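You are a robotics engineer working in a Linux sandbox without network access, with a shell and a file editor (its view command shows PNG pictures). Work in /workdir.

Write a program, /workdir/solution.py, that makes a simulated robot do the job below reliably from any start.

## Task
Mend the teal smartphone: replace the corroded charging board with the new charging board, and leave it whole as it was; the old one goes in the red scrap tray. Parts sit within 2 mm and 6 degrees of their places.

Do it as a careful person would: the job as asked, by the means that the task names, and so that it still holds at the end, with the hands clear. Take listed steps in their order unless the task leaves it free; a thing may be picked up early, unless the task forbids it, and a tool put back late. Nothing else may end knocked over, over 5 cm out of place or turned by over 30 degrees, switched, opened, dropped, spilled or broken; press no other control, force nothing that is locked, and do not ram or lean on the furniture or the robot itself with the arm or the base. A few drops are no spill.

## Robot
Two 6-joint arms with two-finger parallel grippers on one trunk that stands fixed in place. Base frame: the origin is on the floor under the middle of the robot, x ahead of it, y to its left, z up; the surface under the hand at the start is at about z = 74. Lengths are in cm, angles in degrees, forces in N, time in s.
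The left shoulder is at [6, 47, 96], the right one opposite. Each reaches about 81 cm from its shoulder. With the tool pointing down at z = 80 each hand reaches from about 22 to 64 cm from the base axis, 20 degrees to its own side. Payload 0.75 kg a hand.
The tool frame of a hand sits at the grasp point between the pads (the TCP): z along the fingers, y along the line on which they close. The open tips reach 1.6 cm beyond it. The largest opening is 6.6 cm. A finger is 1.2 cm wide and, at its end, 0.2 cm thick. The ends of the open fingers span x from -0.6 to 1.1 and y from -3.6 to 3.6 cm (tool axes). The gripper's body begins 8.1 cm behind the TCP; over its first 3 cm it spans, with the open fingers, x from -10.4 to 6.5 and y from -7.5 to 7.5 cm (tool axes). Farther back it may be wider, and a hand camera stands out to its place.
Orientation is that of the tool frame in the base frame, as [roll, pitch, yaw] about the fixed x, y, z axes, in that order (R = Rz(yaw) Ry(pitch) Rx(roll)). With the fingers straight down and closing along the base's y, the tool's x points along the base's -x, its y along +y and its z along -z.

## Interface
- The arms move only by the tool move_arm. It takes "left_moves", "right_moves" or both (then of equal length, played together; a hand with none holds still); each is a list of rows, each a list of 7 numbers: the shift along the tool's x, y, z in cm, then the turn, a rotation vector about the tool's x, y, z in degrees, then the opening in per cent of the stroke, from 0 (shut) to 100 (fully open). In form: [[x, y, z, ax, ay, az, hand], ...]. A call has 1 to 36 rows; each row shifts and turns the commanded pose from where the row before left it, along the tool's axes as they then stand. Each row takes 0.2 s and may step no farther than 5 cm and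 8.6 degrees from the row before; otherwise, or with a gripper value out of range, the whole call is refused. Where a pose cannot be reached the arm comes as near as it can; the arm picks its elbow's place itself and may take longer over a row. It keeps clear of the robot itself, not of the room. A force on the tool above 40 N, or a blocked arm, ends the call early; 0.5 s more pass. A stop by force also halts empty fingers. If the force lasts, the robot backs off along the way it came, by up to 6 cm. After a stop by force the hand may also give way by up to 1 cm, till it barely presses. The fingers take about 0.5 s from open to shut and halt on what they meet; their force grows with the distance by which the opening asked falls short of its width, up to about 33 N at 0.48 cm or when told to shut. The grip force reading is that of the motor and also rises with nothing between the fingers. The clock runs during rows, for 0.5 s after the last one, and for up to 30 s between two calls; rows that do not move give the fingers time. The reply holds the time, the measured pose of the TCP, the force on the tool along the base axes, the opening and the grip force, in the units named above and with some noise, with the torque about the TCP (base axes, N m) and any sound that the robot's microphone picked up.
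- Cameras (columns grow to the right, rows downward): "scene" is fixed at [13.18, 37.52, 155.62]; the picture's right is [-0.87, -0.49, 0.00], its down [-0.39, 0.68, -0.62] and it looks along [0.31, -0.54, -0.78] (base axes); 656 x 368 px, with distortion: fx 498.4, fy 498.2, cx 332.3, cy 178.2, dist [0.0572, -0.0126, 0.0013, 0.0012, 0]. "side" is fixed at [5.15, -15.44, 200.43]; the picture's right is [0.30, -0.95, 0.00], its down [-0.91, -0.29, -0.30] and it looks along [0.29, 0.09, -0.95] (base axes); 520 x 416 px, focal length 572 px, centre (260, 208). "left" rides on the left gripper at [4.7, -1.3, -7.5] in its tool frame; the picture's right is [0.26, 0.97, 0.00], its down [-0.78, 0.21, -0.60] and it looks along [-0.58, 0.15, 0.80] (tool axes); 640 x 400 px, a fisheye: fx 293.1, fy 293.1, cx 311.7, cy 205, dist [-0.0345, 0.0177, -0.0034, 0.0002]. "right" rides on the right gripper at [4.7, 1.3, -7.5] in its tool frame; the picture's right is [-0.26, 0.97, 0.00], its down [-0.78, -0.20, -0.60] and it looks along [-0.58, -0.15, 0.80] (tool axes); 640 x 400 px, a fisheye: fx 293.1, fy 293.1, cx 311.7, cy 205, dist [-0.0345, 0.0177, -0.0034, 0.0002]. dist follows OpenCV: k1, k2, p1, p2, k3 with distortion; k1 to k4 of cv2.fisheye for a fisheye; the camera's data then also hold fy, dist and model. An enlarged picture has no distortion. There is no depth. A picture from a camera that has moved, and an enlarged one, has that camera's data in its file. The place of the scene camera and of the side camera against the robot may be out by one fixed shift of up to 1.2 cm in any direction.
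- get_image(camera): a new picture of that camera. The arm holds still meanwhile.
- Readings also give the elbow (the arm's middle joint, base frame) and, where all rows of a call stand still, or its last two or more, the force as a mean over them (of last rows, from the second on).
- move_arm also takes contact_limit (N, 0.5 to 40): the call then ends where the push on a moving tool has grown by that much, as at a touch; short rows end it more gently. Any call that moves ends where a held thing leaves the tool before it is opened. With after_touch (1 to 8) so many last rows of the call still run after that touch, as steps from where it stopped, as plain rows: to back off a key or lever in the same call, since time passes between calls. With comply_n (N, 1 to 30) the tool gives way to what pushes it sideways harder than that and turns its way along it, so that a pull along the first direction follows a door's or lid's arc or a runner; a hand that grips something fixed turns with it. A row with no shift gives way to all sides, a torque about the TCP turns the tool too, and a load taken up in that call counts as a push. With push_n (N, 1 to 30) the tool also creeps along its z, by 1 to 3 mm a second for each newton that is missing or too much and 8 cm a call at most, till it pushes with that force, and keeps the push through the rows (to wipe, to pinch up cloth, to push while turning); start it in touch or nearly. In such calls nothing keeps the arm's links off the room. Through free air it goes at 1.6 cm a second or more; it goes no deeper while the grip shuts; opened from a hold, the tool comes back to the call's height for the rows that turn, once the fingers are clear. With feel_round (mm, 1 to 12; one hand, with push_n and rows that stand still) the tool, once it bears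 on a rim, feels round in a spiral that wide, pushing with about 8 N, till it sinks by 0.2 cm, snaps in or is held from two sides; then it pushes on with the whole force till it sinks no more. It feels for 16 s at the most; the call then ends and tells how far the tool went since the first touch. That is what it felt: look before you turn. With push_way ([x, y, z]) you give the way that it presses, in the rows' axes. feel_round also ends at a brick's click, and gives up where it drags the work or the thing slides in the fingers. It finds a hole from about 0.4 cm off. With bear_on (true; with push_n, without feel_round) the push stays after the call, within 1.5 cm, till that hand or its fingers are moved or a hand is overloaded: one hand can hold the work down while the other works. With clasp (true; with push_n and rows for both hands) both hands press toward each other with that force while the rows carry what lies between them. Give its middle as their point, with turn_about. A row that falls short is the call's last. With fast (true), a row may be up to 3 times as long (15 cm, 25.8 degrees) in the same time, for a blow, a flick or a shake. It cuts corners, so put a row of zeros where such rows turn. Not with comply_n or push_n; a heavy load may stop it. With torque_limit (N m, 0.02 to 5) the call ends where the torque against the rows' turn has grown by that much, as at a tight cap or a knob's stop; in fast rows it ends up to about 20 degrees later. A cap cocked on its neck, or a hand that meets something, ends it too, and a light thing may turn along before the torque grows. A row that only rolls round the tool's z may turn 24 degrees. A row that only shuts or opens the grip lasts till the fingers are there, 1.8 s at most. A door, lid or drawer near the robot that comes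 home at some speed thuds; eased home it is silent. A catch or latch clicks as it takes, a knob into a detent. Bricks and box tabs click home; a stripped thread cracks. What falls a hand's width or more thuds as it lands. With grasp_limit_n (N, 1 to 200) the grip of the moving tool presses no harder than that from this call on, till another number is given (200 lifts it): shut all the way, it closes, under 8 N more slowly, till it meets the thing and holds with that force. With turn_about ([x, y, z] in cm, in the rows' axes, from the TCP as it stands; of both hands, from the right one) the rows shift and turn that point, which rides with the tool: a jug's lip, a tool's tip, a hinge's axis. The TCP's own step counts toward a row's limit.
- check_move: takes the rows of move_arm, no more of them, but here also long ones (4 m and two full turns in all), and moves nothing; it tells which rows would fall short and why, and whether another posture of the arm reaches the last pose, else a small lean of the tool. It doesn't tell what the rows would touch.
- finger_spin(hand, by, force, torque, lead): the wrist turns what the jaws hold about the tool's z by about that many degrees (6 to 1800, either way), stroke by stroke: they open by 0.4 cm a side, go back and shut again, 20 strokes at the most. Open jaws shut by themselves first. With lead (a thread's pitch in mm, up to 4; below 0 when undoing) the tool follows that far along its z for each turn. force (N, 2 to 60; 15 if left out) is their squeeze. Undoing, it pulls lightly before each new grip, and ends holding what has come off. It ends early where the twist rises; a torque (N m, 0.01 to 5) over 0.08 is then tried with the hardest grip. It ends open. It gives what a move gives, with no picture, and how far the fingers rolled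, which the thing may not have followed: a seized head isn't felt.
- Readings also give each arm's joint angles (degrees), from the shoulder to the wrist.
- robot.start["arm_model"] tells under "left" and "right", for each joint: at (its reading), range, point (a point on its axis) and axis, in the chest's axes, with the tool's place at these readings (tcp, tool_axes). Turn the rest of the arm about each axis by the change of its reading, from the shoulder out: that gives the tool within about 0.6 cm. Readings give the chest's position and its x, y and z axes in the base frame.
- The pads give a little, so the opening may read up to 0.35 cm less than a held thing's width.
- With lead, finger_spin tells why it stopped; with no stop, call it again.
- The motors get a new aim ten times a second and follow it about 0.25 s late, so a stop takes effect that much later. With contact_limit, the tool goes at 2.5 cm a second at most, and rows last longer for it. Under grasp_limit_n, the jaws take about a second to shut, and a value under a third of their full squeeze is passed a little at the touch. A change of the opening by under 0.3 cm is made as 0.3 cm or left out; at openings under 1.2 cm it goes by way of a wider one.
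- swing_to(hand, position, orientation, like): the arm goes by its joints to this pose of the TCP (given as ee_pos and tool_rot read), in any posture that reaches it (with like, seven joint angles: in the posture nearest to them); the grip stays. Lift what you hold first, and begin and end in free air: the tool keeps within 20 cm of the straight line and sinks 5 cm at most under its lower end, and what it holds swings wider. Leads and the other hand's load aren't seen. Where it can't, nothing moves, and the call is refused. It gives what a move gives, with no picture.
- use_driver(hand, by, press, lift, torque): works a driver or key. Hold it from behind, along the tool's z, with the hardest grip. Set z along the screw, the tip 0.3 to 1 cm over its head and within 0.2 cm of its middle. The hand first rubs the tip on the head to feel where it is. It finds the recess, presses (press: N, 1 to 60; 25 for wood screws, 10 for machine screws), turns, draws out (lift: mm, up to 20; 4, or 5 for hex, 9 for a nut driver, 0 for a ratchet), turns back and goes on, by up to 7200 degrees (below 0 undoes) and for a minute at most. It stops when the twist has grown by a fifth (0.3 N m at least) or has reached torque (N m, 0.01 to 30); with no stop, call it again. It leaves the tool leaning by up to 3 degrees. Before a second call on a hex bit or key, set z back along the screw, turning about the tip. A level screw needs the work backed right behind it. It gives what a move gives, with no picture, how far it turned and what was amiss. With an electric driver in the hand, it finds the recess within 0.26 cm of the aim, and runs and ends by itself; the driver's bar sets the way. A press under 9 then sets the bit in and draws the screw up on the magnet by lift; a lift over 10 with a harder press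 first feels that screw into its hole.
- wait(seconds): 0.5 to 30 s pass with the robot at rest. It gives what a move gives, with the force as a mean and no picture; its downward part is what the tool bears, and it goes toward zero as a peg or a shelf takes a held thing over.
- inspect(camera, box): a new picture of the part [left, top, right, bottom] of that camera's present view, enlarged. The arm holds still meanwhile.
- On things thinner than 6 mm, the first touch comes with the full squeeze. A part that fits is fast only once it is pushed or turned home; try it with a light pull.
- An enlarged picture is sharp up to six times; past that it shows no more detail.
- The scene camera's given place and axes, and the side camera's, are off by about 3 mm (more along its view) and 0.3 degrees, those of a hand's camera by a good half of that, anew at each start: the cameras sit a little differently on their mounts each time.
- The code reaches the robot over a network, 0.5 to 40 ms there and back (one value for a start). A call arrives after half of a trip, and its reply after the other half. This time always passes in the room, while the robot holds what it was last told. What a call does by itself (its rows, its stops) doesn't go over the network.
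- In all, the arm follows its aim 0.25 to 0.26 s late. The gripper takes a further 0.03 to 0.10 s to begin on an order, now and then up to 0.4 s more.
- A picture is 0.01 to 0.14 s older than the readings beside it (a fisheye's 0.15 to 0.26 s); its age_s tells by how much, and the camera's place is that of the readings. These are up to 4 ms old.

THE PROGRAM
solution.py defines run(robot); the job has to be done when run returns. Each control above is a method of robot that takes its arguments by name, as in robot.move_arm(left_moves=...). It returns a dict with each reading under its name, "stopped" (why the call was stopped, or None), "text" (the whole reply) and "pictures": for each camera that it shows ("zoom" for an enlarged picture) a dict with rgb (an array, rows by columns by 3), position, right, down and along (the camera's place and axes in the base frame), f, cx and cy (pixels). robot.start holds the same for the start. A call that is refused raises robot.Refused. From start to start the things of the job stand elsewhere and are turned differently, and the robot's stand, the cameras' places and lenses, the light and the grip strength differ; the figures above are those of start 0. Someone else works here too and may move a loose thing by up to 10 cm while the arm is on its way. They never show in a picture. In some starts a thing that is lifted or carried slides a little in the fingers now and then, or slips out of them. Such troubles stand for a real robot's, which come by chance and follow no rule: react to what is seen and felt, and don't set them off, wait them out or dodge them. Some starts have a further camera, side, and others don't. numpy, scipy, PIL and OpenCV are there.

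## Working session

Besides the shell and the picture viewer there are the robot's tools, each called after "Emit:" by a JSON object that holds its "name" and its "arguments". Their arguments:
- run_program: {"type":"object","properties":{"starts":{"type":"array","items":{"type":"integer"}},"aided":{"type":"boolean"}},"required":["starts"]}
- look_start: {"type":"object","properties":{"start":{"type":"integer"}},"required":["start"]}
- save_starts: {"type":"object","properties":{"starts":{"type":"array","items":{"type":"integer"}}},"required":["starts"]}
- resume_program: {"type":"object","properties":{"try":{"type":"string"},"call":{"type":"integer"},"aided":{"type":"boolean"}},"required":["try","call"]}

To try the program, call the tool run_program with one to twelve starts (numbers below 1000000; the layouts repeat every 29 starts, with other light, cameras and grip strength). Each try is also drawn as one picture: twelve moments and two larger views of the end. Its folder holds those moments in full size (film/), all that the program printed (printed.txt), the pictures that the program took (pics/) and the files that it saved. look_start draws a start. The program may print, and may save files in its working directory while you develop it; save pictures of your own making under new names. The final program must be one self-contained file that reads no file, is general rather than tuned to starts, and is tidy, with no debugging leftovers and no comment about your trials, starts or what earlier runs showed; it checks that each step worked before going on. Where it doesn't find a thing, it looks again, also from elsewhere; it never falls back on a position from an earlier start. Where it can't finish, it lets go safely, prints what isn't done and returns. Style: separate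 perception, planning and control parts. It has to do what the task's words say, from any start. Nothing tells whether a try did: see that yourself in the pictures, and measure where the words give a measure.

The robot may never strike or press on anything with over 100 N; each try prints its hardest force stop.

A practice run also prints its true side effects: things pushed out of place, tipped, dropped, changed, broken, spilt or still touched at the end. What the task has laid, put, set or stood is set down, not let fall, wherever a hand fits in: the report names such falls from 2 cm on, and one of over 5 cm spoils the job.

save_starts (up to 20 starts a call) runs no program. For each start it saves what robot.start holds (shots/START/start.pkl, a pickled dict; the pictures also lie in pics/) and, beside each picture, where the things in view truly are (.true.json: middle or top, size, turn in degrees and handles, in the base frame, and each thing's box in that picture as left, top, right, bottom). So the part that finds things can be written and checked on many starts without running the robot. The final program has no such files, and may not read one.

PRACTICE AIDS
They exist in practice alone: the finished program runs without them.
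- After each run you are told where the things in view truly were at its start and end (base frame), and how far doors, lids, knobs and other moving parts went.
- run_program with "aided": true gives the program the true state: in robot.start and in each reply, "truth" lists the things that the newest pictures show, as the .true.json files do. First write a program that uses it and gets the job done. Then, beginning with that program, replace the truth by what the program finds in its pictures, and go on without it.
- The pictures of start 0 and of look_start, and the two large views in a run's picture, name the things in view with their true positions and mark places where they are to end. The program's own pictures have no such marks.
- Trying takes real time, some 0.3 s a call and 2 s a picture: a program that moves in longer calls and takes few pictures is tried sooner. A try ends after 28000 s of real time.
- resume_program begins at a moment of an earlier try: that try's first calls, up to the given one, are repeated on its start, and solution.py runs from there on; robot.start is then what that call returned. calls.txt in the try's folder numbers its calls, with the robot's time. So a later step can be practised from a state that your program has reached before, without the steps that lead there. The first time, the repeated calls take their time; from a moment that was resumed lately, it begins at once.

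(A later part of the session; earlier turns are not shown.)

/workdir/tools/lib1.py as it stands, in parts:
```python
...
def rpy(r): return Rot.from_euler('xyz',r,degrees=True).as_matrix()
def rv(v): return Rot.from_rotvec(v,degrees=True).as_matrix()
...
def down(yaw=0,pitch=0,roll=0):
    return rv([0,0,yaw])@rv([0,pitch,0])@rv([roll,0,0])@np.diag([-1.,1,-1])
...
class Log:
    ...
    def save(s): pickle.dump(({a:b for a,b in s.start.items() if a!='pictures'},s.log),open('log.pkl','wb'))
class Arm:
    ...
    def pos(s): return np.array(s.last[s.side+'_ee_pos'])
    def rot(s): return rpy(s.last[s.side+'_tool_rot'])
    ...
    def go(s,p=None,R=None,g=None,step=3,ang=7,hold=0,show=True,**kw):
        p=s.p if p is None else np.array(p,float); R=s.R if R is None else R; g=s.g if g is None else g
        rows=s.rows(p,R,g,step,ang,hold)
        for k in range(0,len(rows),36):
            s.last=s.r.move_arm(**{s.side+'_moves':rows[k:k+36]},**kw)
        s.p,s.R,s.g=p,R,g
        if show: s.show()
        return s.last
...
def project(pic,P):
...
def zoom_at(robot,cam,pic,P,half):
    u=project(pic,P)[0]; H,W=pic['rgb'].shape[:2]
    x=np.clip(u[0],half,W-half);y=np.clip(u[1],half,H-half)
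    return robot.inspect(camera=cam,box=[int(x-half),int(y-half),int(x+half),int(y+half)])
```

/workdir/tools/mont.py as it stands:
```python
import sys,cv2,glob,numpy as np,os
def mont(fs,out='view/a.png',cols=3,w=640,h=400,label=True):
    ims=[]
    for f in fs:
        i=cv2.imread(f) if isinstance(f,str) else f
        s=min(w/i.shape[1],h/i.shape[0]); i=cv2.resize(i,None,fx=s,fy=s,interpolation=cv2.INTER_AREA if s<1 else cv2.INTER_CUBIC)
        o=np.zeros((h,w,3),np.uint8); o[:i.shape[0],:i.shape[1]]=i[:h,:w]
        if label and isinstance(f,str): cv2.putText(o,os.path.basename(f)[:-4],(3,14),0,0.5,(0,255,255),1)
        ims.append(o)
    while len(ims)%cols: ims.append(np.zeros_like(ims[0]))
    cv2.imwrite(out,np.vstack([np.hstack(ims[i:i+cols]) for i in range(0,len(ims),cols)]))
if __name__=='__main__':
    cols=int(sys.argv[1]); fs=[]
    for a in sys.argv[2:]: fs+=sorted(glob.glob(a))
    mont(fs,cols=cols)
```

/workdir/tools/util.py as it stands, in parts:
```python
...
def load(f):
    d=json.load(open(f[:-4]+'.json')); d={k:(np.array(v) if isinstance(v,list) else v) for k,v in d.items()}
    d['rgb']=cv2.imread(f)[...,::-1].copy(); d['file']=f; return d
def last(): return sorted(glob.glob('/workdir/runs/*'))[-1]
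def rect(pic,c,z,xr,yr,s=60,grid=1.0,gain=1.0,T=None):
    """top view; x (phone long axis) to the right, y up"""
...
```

View /workdir/view/a.png

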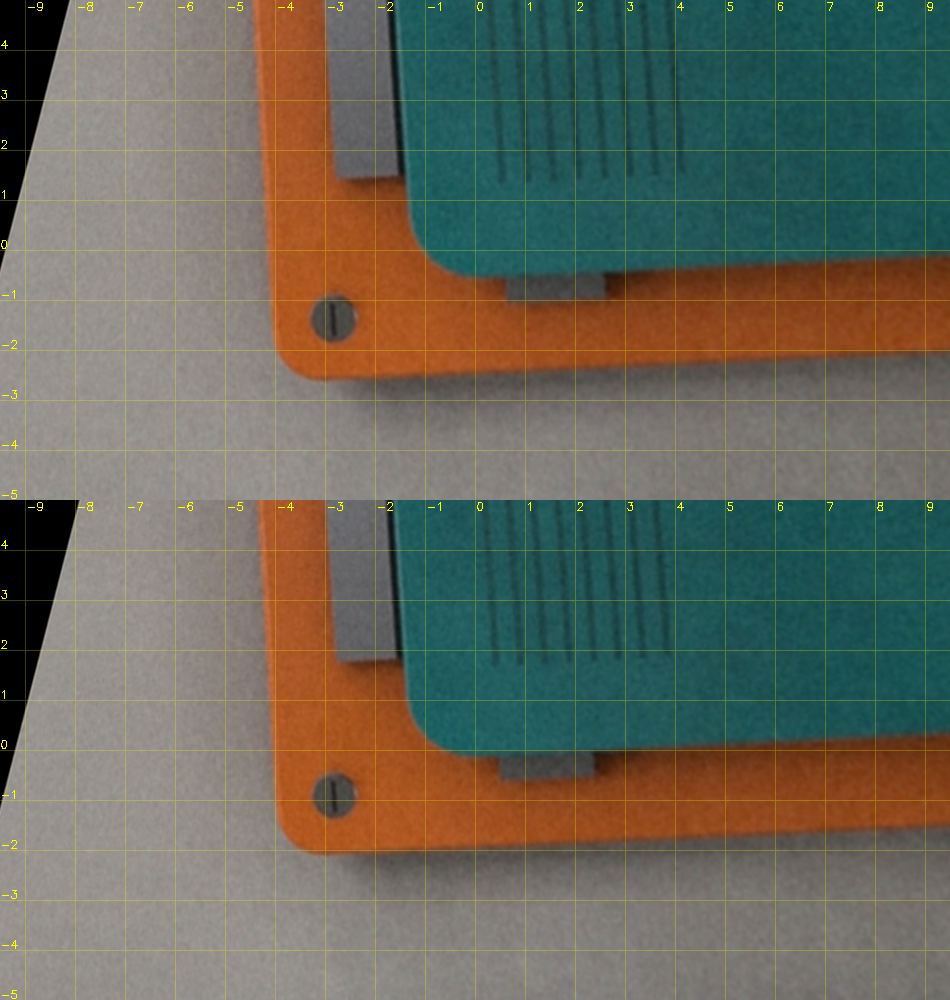

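```bash
cd /workdir; cat > /tmp/a.py <<'E'
import sys; sys.path.insert(0,'tools')
from util import *
from scipy.optimize import least_squares
d='runs/007_start8/pics/'
a=load(d+'008_zoom.png'); print(a['f'],a['cx'],a['cy'],a['rgb'].shape)
u=np.array([[99,97],[232,51],[278,305],[171,324]],float)
def T(x):
    M=np.eye(4);M[:3,:3]=rv(x[:3]);M[:3,3]=x[3:6]+[48.8,-14.5,75.4];return M
def f(x):
    P=np.array([[-x[6],-1,0],[-x[6],1,0],[x[6],1,0],[x[6],-1,0]])*3.5
    M=T(x);return (project(a,P@M[:3,:3].T+M[:3,3])-u).ravel()
s=least_squares(f,[0,0,0,0,0,0,2.]);print(s.x,s.fun)
cv2.imwrite('view/a.png',np.vstack([rect(a,[0,0],0,(-9.5,9.5),(-5,5),50,T=T(s.x)),rect(a,[0,0],1.4,(-9.5,9.5),(-5,5),50,T=T(s.x))]))
E
python3 /tmp/a.py
```

```text
570.0 251.8 433.4 (640, 640, 3)
[ 12.59    3.537  -1.806  -6.171  -4.139 -10.904   1.706] [ 1.535 -1.835 -2.686  1.788  3.822  0.308 -2.473 -0.467]
```

View /workdir/view/a.png

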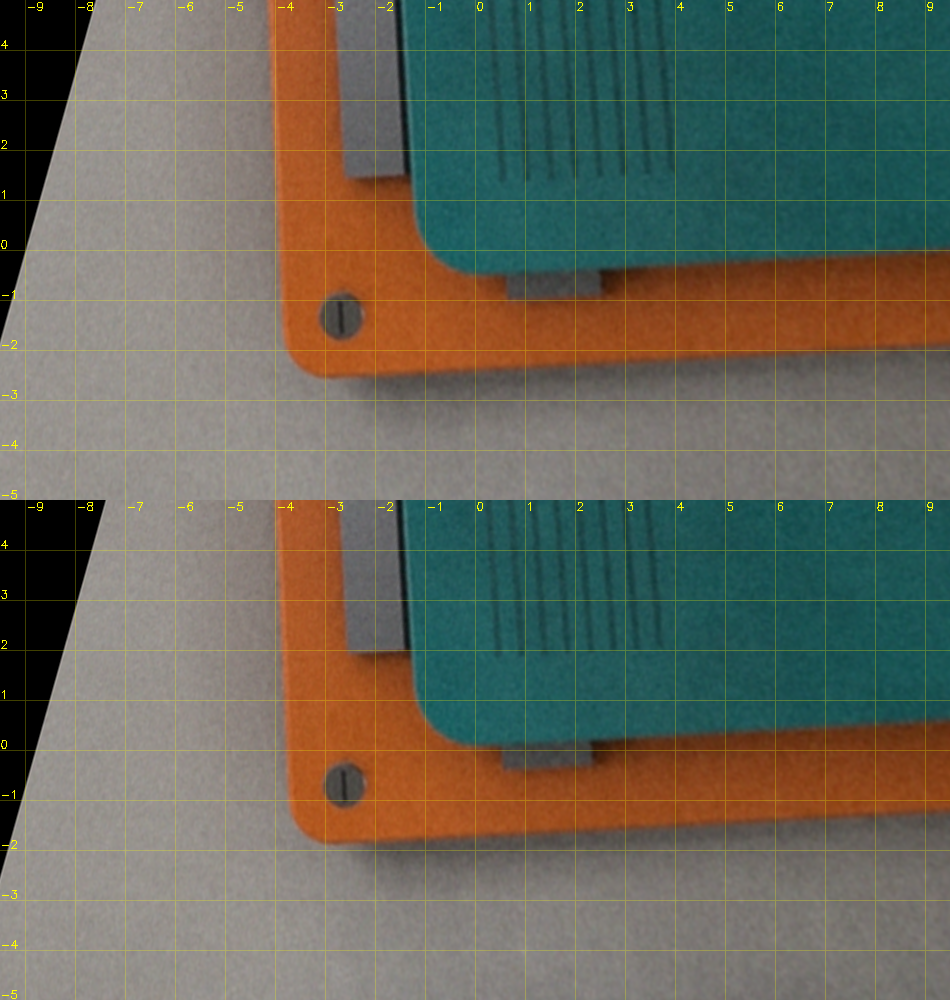

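```bash
cd /workdir; sed -i 's/\[171,324\]\],float)/[171,324]],float)*1.6/' /tmp/a.py; python3 /tmp/a.py
```

```text
570.0 251.8 433.4 (640, 640, 3)
[ 3.691  0.941  1.94  -0.579  0.696  0.633  2.047] [-0.022 -0.042 -0.006  0.044  0.028  0.008  0.007 -0.016]
```

View /workdir/view/a.png

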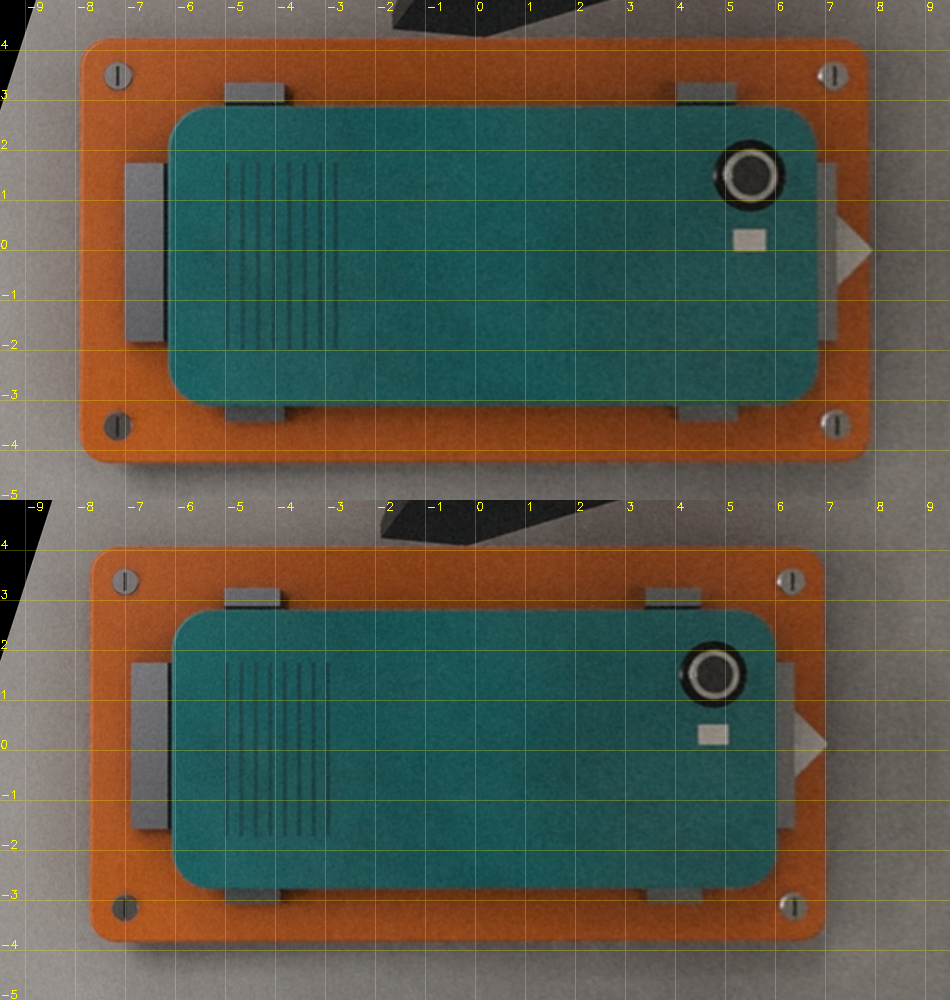

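```bash
cd /workdir; cat tools/lib1.py > solution.py; cat >> solution.py <<'E'
def run(robot):
    robot=Log(robot)
    for side,p,back in (('right',[33,-22,84],[35,-35,98]),('left',[30,3,84],[35,25,98])):
        R=Arm(robot,side)
        R.go(p,down(0,20))
        for g in (100,75,50,25,8):
            R.go(g=g,hold=5)
            pic=robot.get_image(camera=side)['pictures'][side]
            robot.inspect(camera=side,box=[180,60,460,260])
            gap=R.last[side+'_finger_gap']
            for s in (-1,1):
                zoom_at(robot,side,pic,R.pos()+R.rot()@[0.2,s*gap/2,1.3],45)
        R.go(back,down(0),100)
    robot.save()
E
```

```text
(no output)
```

Emit:
{"name": "run_program", "arguments": {"starts": [8], "aided": true}}

```text
start 8: the program ran to its end; ended at 28 s after 54 calls; force stops 0; side effects: none; picture: runs/008_start8/film.png
truly, at the start (base frame, cm): new charging board middle [43.0, -2.0, 75.3], turned -90.0 degrees; smartphone frame middle [48.8, -14.5, 76.0], turned -90.0 degrees; teal back cover middle [48.8, -14.5, 76.3], turned -90.0 degrees; scrap top [53.5, -0.5, 74.4], turned -90.0 degrees; display module middle [45.5, -41.2, 75.3], turned -90.0 degrees; round loudspeaker middle [56.0, -41.2, 75.4], turned -90.0 degrees; earpiece capsule middle [45.5, -47.3, 75.3], turned -90.0 degrees; white torch lamp middle [45.5, -52.0, 75.4], turned -90.0 degrees; grey chassis middle [58.0, -49.0, 75.7], turned -90.0 degrees; rubber keypad middle [45.5, -58.0, 75.4], turned -90.0 degrees; front housing middle [58.0, -58.0, 75.6], turned -90.0 degrees; smartphone leaflet middle [72.3, -15.0, 87.3], turned -93.0 degrees; red scrap tray middle [53.5, -0.5, 75.1], turned -90.0 degrees
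truly, at the end (base frame, cm): new charging board middle [43.0, -2.0, 75.3], turned -90.0 degrees; smartphone frame middle [48.8, -14.5, 76.0], turned -90.0 degrees; teal back cover middle [48.8, -14.5, 76.3], turned -90.0 degrees; scrap top [53.5, -0.5, 74.4], turned -90.0 degrees; display module middle [45.5, -41.2, 75.3], turned -90.0 degrees; earpiece capsule middle [45.5, -47.3, 75.3], turned -90.0 degrees; white torch lamp middle [45.5, -52.0, 75.4], turned -90.0 degrees; round loudspeaker middle [56.0, -41.2, 75.4], turned -90.0 degrees; rubber keypad middle [45.5, -58.0, 75.4], turned -90.0 degrees; grey chassis middle [58.0, -49.0, 75.7], turned -90.0 degrees; red scrap tray middle [53.5, -0.5, 75.1], turned -90.0 degrees; front housing middle [58.0, -58.0, 75.6], turned -90.0 degrees; smartphone leaflet middle [72.3, -15.0, 87.3], turned -93.0 degrees
right t 2.5 cmd [ 33. -22.  84.] err [ 0.57 -0.06  0.62] rerr [ 0.095 -1.1    0.067] F [3.5, 2.8, 6.1] gap 6.59 0.0 None
right t 4.2 cmd [ 33. -22.  84.] err [ 0.49 -0.06  0.5 ] rerr [ 0.001 -1.     0.1  ] F [2.6, 1.2, 5.7] gap 6.59 0.0 None
right t 6.2 cmd [ 33. -22.  84.] err [0.43 0.04 0.4 ] rerr [ 0.  -1.1 -0. ] F [3.7, 1.7, 4.9] gap 4.99 0.0 None
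right t 8.2 cmd [ 33. -22.  84.] err [0.38 0.01 0.36] rerr [-0.094 -0.9    0.033] F [-3.4, -3.4, 2.1] gap 3.3 0.1 None
right t 10.2 cmd [ 33. -22.  84.] err [0.35 0.   0.34] rerr [-0.188 -0.9    0.067] F [1.8, -0.5, 2.8] gap 1.6 0.1 None
right t 12.2 cmd [ 33. -22.  84.] err [0.31 0.01 0.31] rerr [-0.094 -0.8    0.034] F [3.0, 1.8, 4.2] gap 0.61 0.1 None
right t 14.2 cmd [ 35. -35.  98.] err [ 0.26  0.25 -0.57] rerr [ 0.   0.1 -0. ] F [13.0, 6.0, 0.9] gap 6.59 0.0 None
left t 16.1 cmd [30.  3. 84.] err [-0.26  0.31  0.44] rerr [ 0.094 -0.1   -0.234] F [-14.5, 18.5, 1.3] gap 6.59 0.1 None
left t 17.8 cmd [30.  3. 84.] err [-0.26  0.25  0.4 ] rerr [-0.094  0.    -0.166] F [-12.3, 16.5, 3.0] gap 6.59 0.0 None
left t 19.8 cmd [30.  3. 84.] err [-0.19  0.14  0.36] rerr [-0.188 -0.1   -0.132] F [-14.0, 16.6, 0.4] gap 4.99 0.0 None
left t 21.8 cmd [30.  3. 84.] err [-0.14  0.13  0.36] rerr [-0.188 -0.1   -0.232] F [-12.0, 15.5, 0.9] gap 3.3 0.1 None
left t 23.8 cmd [30.  3. 84.] err [-0.11  0.11  0.38] rerr [-0.282 -0.099 -0.198] F [-9.6, 13.0, 1.5] gap 1.7 0.0 None
left t 25.8 cmd [30.  3. 84.] err [-0.1   0.11  0.36] rerr [-0.282 -0.099 -0.198] F [-2.1, 3.8, 3.2] gap 0.61 0.1 None
left t 28.2 cmd [35. 25. 98.] err [-0.05 -0.6  -0.47] rerr [-0.299  0.801 -0.198] F [13.4, -10.9, 0.5] gap 6.59 0.0 None
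```

```bash
cd /workdir; python3 - <<E
import sys; sys.path.insert(0,'tools')
from util import *
d=last()
fs=sorted(glob.glob(d+'/pics/*zoom.png')); print([os.path.basename(f)[:3] for f in fs], [cv2.imread(f).shape for f in fs[:3]])
g=lambda f:(255*(cv2.imread(f)/255.)**0.55).astype(np.uint8)
mont([g(f) for f in fs[0:3]+fs[9:12]],cols=3,w=640,h=640)
E
```

```text
['004', '005', '006', '010', '011', '012', '015', '016', '017', '020', '021', '022', '026', '027', '028', '034', '035', '036', '039', '040', '041', '044', '045', '046', '050', '051', '052', '055', '056', '057'] [(640, 640, 3), (640, 640, 3), (640, 640, 3)]
```

View /workdir/view/a.png

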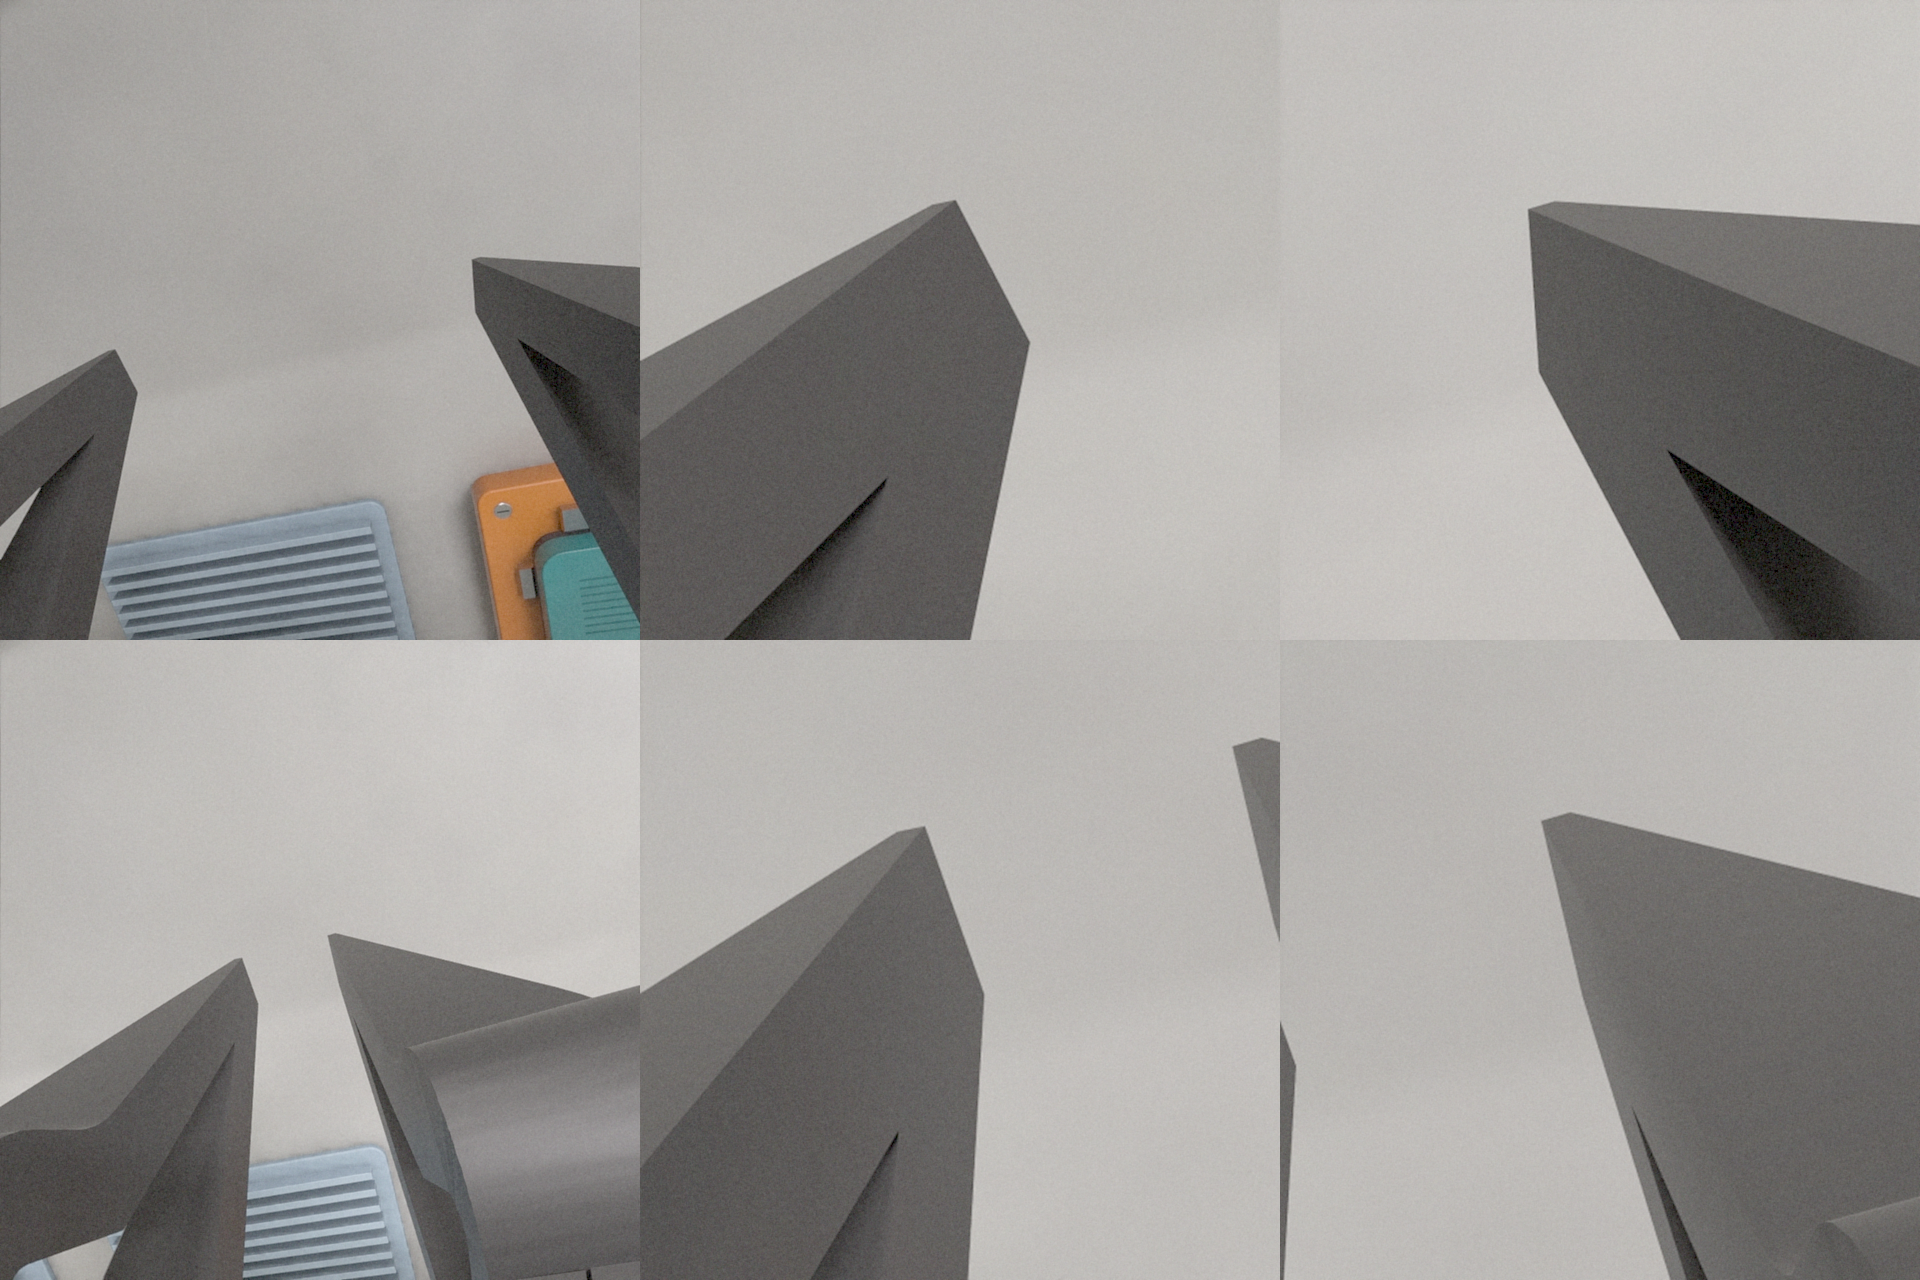

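```bash
cd /workdir; cat > /tmp/a.py <<'E'
import sys; sys.path.insert(0,'tools')
from util import *
from scipy.optimize import least_squares
d='runs/008_start8'
st,log=pickle.load(open(d+'/log.pkl','rb'))
obs={'right':[], 'left':[]}
lastmove=None
def corners(pic,seed):
    g=cv2.GaussianBlur(pic['rgb'].astype(np.float32).mean(2),(0,0),1.0)
    m=(g<0.5*(np.percentile(g,8)+np.percentile(g,85))).astype(np.uint8)
    n,lab=cv2.connectedComponents(m)
    c=max(cv2.findContours((lab==lab[int(seed[1]),int(seed[0])]).astype(np.uint8),cv2.RETR_EXTERNAL,cv2.CHAIN_APPROX_NONE)[0],key=len)
    return cv2.approxPolyDP(c,1.8,True)[:,0]
k=0
for i,(n,a,r) in enumerate(log):
    if n=='move_arm': lastmove=r;k=0
    if n=='inspect':
        k+=1
        if k==1: continue
        side=a['camera'];s=-1 if k==2 else 1
        pic=load(f'{d}/pics/{i+1:03d}_zoom.png') if os.path.exists(f'{d}/pics/{i+1:03d}_zoom.png') else None
        obs[side].append([s,lastmove[side+'_finger_gap'],lastmove])
fs=sorted(glob.glob(d+'/pics/*zoom.png')); fs=[f for i,f in enumerate(fs) if i%3]
for j,side in enumerate(('right','left')):
    for o,f in zip(obs[side],fs[j*10:]):
        pic=load(f); r=o[2]; R=rpy(r[side+'_tool_rot']);p=np.array(r[side+'_ee_pos'])
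        for key in('right','down','along'): pic[key]=R.T@pic[key]
        pic['position']=R.T@(pic['position']-p)
        s,gap=o[:2]
        seed=project(pic,[0.3,s*(gap/2+0.1),0.6])[0]
        c=corners(pic,seed); c=c[(c>3).all(1)&(c<636).all(1)]
        out=[]
        for u in c:
            v=pic['along']+pic['right']*(u[0]-pic['cx'])/pic['f']+pic['down']*(u[1]-pic['cy'])/pic['f']
            P=pic['position']+v*(1.6-pic['position'][2])/v[2]; out.append([P[0],P[1]*s-gap/2])
        print(side,s,gap,np.round(out,3).tolist())
    print(pic['position'],pic['right'],pic['down'],pic['along'])
E
python3 /tmp/a.py
```

```text
right -1 6.59 [[0.915, -0.04], [0.915, 0.132], [-0.054, -0.045]]
right 1 6.59 [[0.938, -0.085], [-0.039, -0.097], [0.945, 0.038]]
right -1 4.99 [[0.919, 0.024], [0.925, 0.141], [-0.04, 0.013]]
right 1 4.99 [[0.945, -0.108], [-0.03, -0.122], [0.951, 0.035]]
right -1 3.3 [[0.919, 0.045], [0.921, 0.206], [-0.047, 0.038]]
right 1 3.3 [[0.945, -0.1], [0.911, -0.111], [-0.035, -0.117], [0.939, 0.063], [0.95, 0.02]]
right -1 1.6 [[0.9, 0.029], [0.91, 0.15], [-0.058, 0.023]]
right 1 1.6 [[0.923, -0.066], [0.852, -0.077], [-0.073, -0.083], [0.919, 0.087]]
right -1 0.61 [[0.913, 0.056], [0.914, 0.223], [-0.044, 0.051]]
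right 1 0.61 [[0.933, -0.079], [0.91, -0.09], [0.923, 0.082], [0.939, 0.042]]
[ 4.751  1.167 -7.412] [-0.254  0.967 -0.   ] [-0.776 -0.204 -0.597] [-0.577 -0.152  0.802]
left -1 6.59 [[0.828, 0.072], [0.834, 0.201], [-0.172, 0.056]]
left 1 6.59 [[0.722, 0.584], [0.798, 0.563], [0.826, 0.567], [0.832, 0.589], [0.857, 0.557], [0.829, 0.553], [0.822, 0.475], [0.8, 0.467], [0.749, 0.506], [0.739, 0.493], [0.781, 0.32], [0.813, 0.266], [0.856, 0.25], [0.917, 0.256], [1.011, 0.19], [1.015, 0.132], [1.046, 0.104], [1.068, 0.112], [1.12, 0.091], [1.137, 0.107], [1.228, 0.067], [1.242, 0.047], [1.265, 0.06], [1.316, 0.04], [1.395, 0.103], [1.426, 0.081], [1.512, 0.102], [1.488, 0.127], [1.456, 0.216], [1.434, 0.228], [1.449, 0.238], [1.443, 0.26], [1.425, 0.239], [1.404, 0.256], [1.398, 0.277], [1.438, 0.287], [1.439, 0.268], [1.489, 0.295], [1.575, 0.268], [1.619, 0.274], [1.64, 0.263], [1.66, 0.223], [1.7, 0.213], [1.708, 0.221], [1.678, 0.267], [1.682, 0.283], [1.73, 0.305], [1.756, 0.29], [1.741, 0.233], [1.722, 0.231], [1.736, 0.193], [1.79, 0.171], [1.798, 0.155], [1.835, 0.182], [1.91, 0.154], [1.944, 0.106], [1.928, 0.091], [1.943, 0.059], [1.967, 0.041], [2.077, 0.064], [2.098, 0.099], [2.085, 0.159], [2.112, 0.197], [2.166, 0.143], [2.131, 0.011], [2.123, -0.019]]
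left -1 4.99 [[0.851, 0.044], [0.856, 0.167], [0.838, 0.237], [-0.152, 0.029]]
left 1 4.99 [[0.711, 0.638], [0.838, 0.121], [0.834, -0.011], [0.817, -0.026], [-0.168, -0.025], [-1.688, 0.846], [0.399, 1.882], [0.441, 1.885], [0.447, 1.907], [0.543, 1.91], [0.645, 1.866], [0.634, 1.823], [0.564, 1.812], [0.563, 1.732], [0.536, 1.734], [0.532, 1.717], [0.611, 1.663], [0.619, 1.591], [0.697, 1.537], [0.697, 1.488], [0.721, 1.457], [0.784, 1.448], [0.815, 1.42], [0.842, 1.423], [0.849, 1.45], [0.887, 1.424], [0.898, 1.394], [0.863, 1.382], [0.873, 1.347], [0.862, 1.329], [0.919, 1.233], [0.923, 1.2], [0.895, 1.167], [0.914, 1.14], [0.948, 1.128], [1.039, 1.046], [1.064, 1.045], [1.102, 1.002], [1.122, 1.009], [1.124, 0.991], [1.152, 0.982], [1.18, 1.062], [1.173, 1.083], [1.202, 1.033], [1.284, 1.02], [1.277, 1.04], [1.288, 1.035], [1.284, 1.02], [1.302, 0.998], [1.29, 0.952], [1.344, 0.907], [1.369, 0.911], [1.393, 0.957], [1.432, 0.966], [1.478, 0.942], [1.513, 0.982], [1.485, 0.99], [1.502, 1.01], [1.456, 1.081], [1.434, 1.087], [1.417, 1.136], [1.449, 1.166], [1.476, 1.134], [1.509, 1.146], [1.5, 1.18], [1.528, 1.194], [1.537, 1.142], [1.597, 1.122], [1.662, 1.127], [1.691, 1.083], [1.715, 1.087], [1.702, 1.123], [1.715, 1.15], [1.789, 1.15], [1.786, 1.049], [1.824, 1.023], [1.862, 1.037], [1.958, 0.996], [2.0, 0.923], [1.981, 0.916], [1.999, 0.901], [2.112, 0.93], [2.121, 0.964], [2.109, 1.004], [2.204, 0.991], [2.209, 0.927], [2.224, 0.924], [2.228, 0.9], [2.246, 0.907], [2.251, 0.882]]
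left -1 3.3 [[0.816, 0.045], [0.817, 0.201], [-0.192, 0.03]]
left 1 3.3 [[0.415, 1.5], [0.429, 1.412], [0.81, 0.104], [0.804, -0.047], [-0.185, -0.048]]
left -1 1.7 [[0.83, 0.04], [0.833, 0.186], [-0.172, 0.022]]
left 1 1.7 [[0.814, -0.045], [-0.169, -0.049], [0.821, 0.104]]
left -1 0.61 [[0.847, 0.191], [0.842, 0.029], [-0.165, -0.55], [0.817, -0.551], [0.835, -0.576], [0.834, -0.715]]
left 1 0.61 [[0.83, -0.049], [-0.168, -0.055], [0.831, 0.099]]
[ 4.69  -1.269 -7.474] [ 0.257  0.966 -0.   ] [-0.776  0.206 -0.596] [-0.576  0.154  0.803]
```

```bash
cd /workdir; cat > /tmp/a.py <<'E'
import sys; sys.path.insert(0,'tools')
from util import *
d='runs/008_start8'
st,log=pickle.load(open(d+'/log.pkl','rb'))
r=log[1][2]
fs=sorted(glob.glob(d+'/pics/*_right.png'))[1:]
def tool(f):
    pic=load(f)
    pic['position']=np.array([4.78,1.26,-7.55]);pic['right']=np.array([-0.254,0.967,0]);pic['down']=np.array([-0.776,-0.204,-0.597]);pic['along']=np.array([-0.577,-0.152,0.802])
    return pic
pic=tool(fs[0])
T=np.eye(4);T[:3,:3]=np.array([[0,0,1],[1,0,0],[0,1,0]]).T  # rect x->tool z, rect y->tool x
a=rect(pic,[0,0],-3.3,(-9,2.5),(-4.5,5),60,gain=2,T=T)
ims=[]
for f in (fs[0],fs[2],fs[4]):
    ims.append((255*(cv2.imread(f)/255.)**0.5).astype(np.uint8))
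mont([a]+ims,cols=2,w=800,h=560)
E
python3 /tmp/a.py
```

```text
(no output)
```

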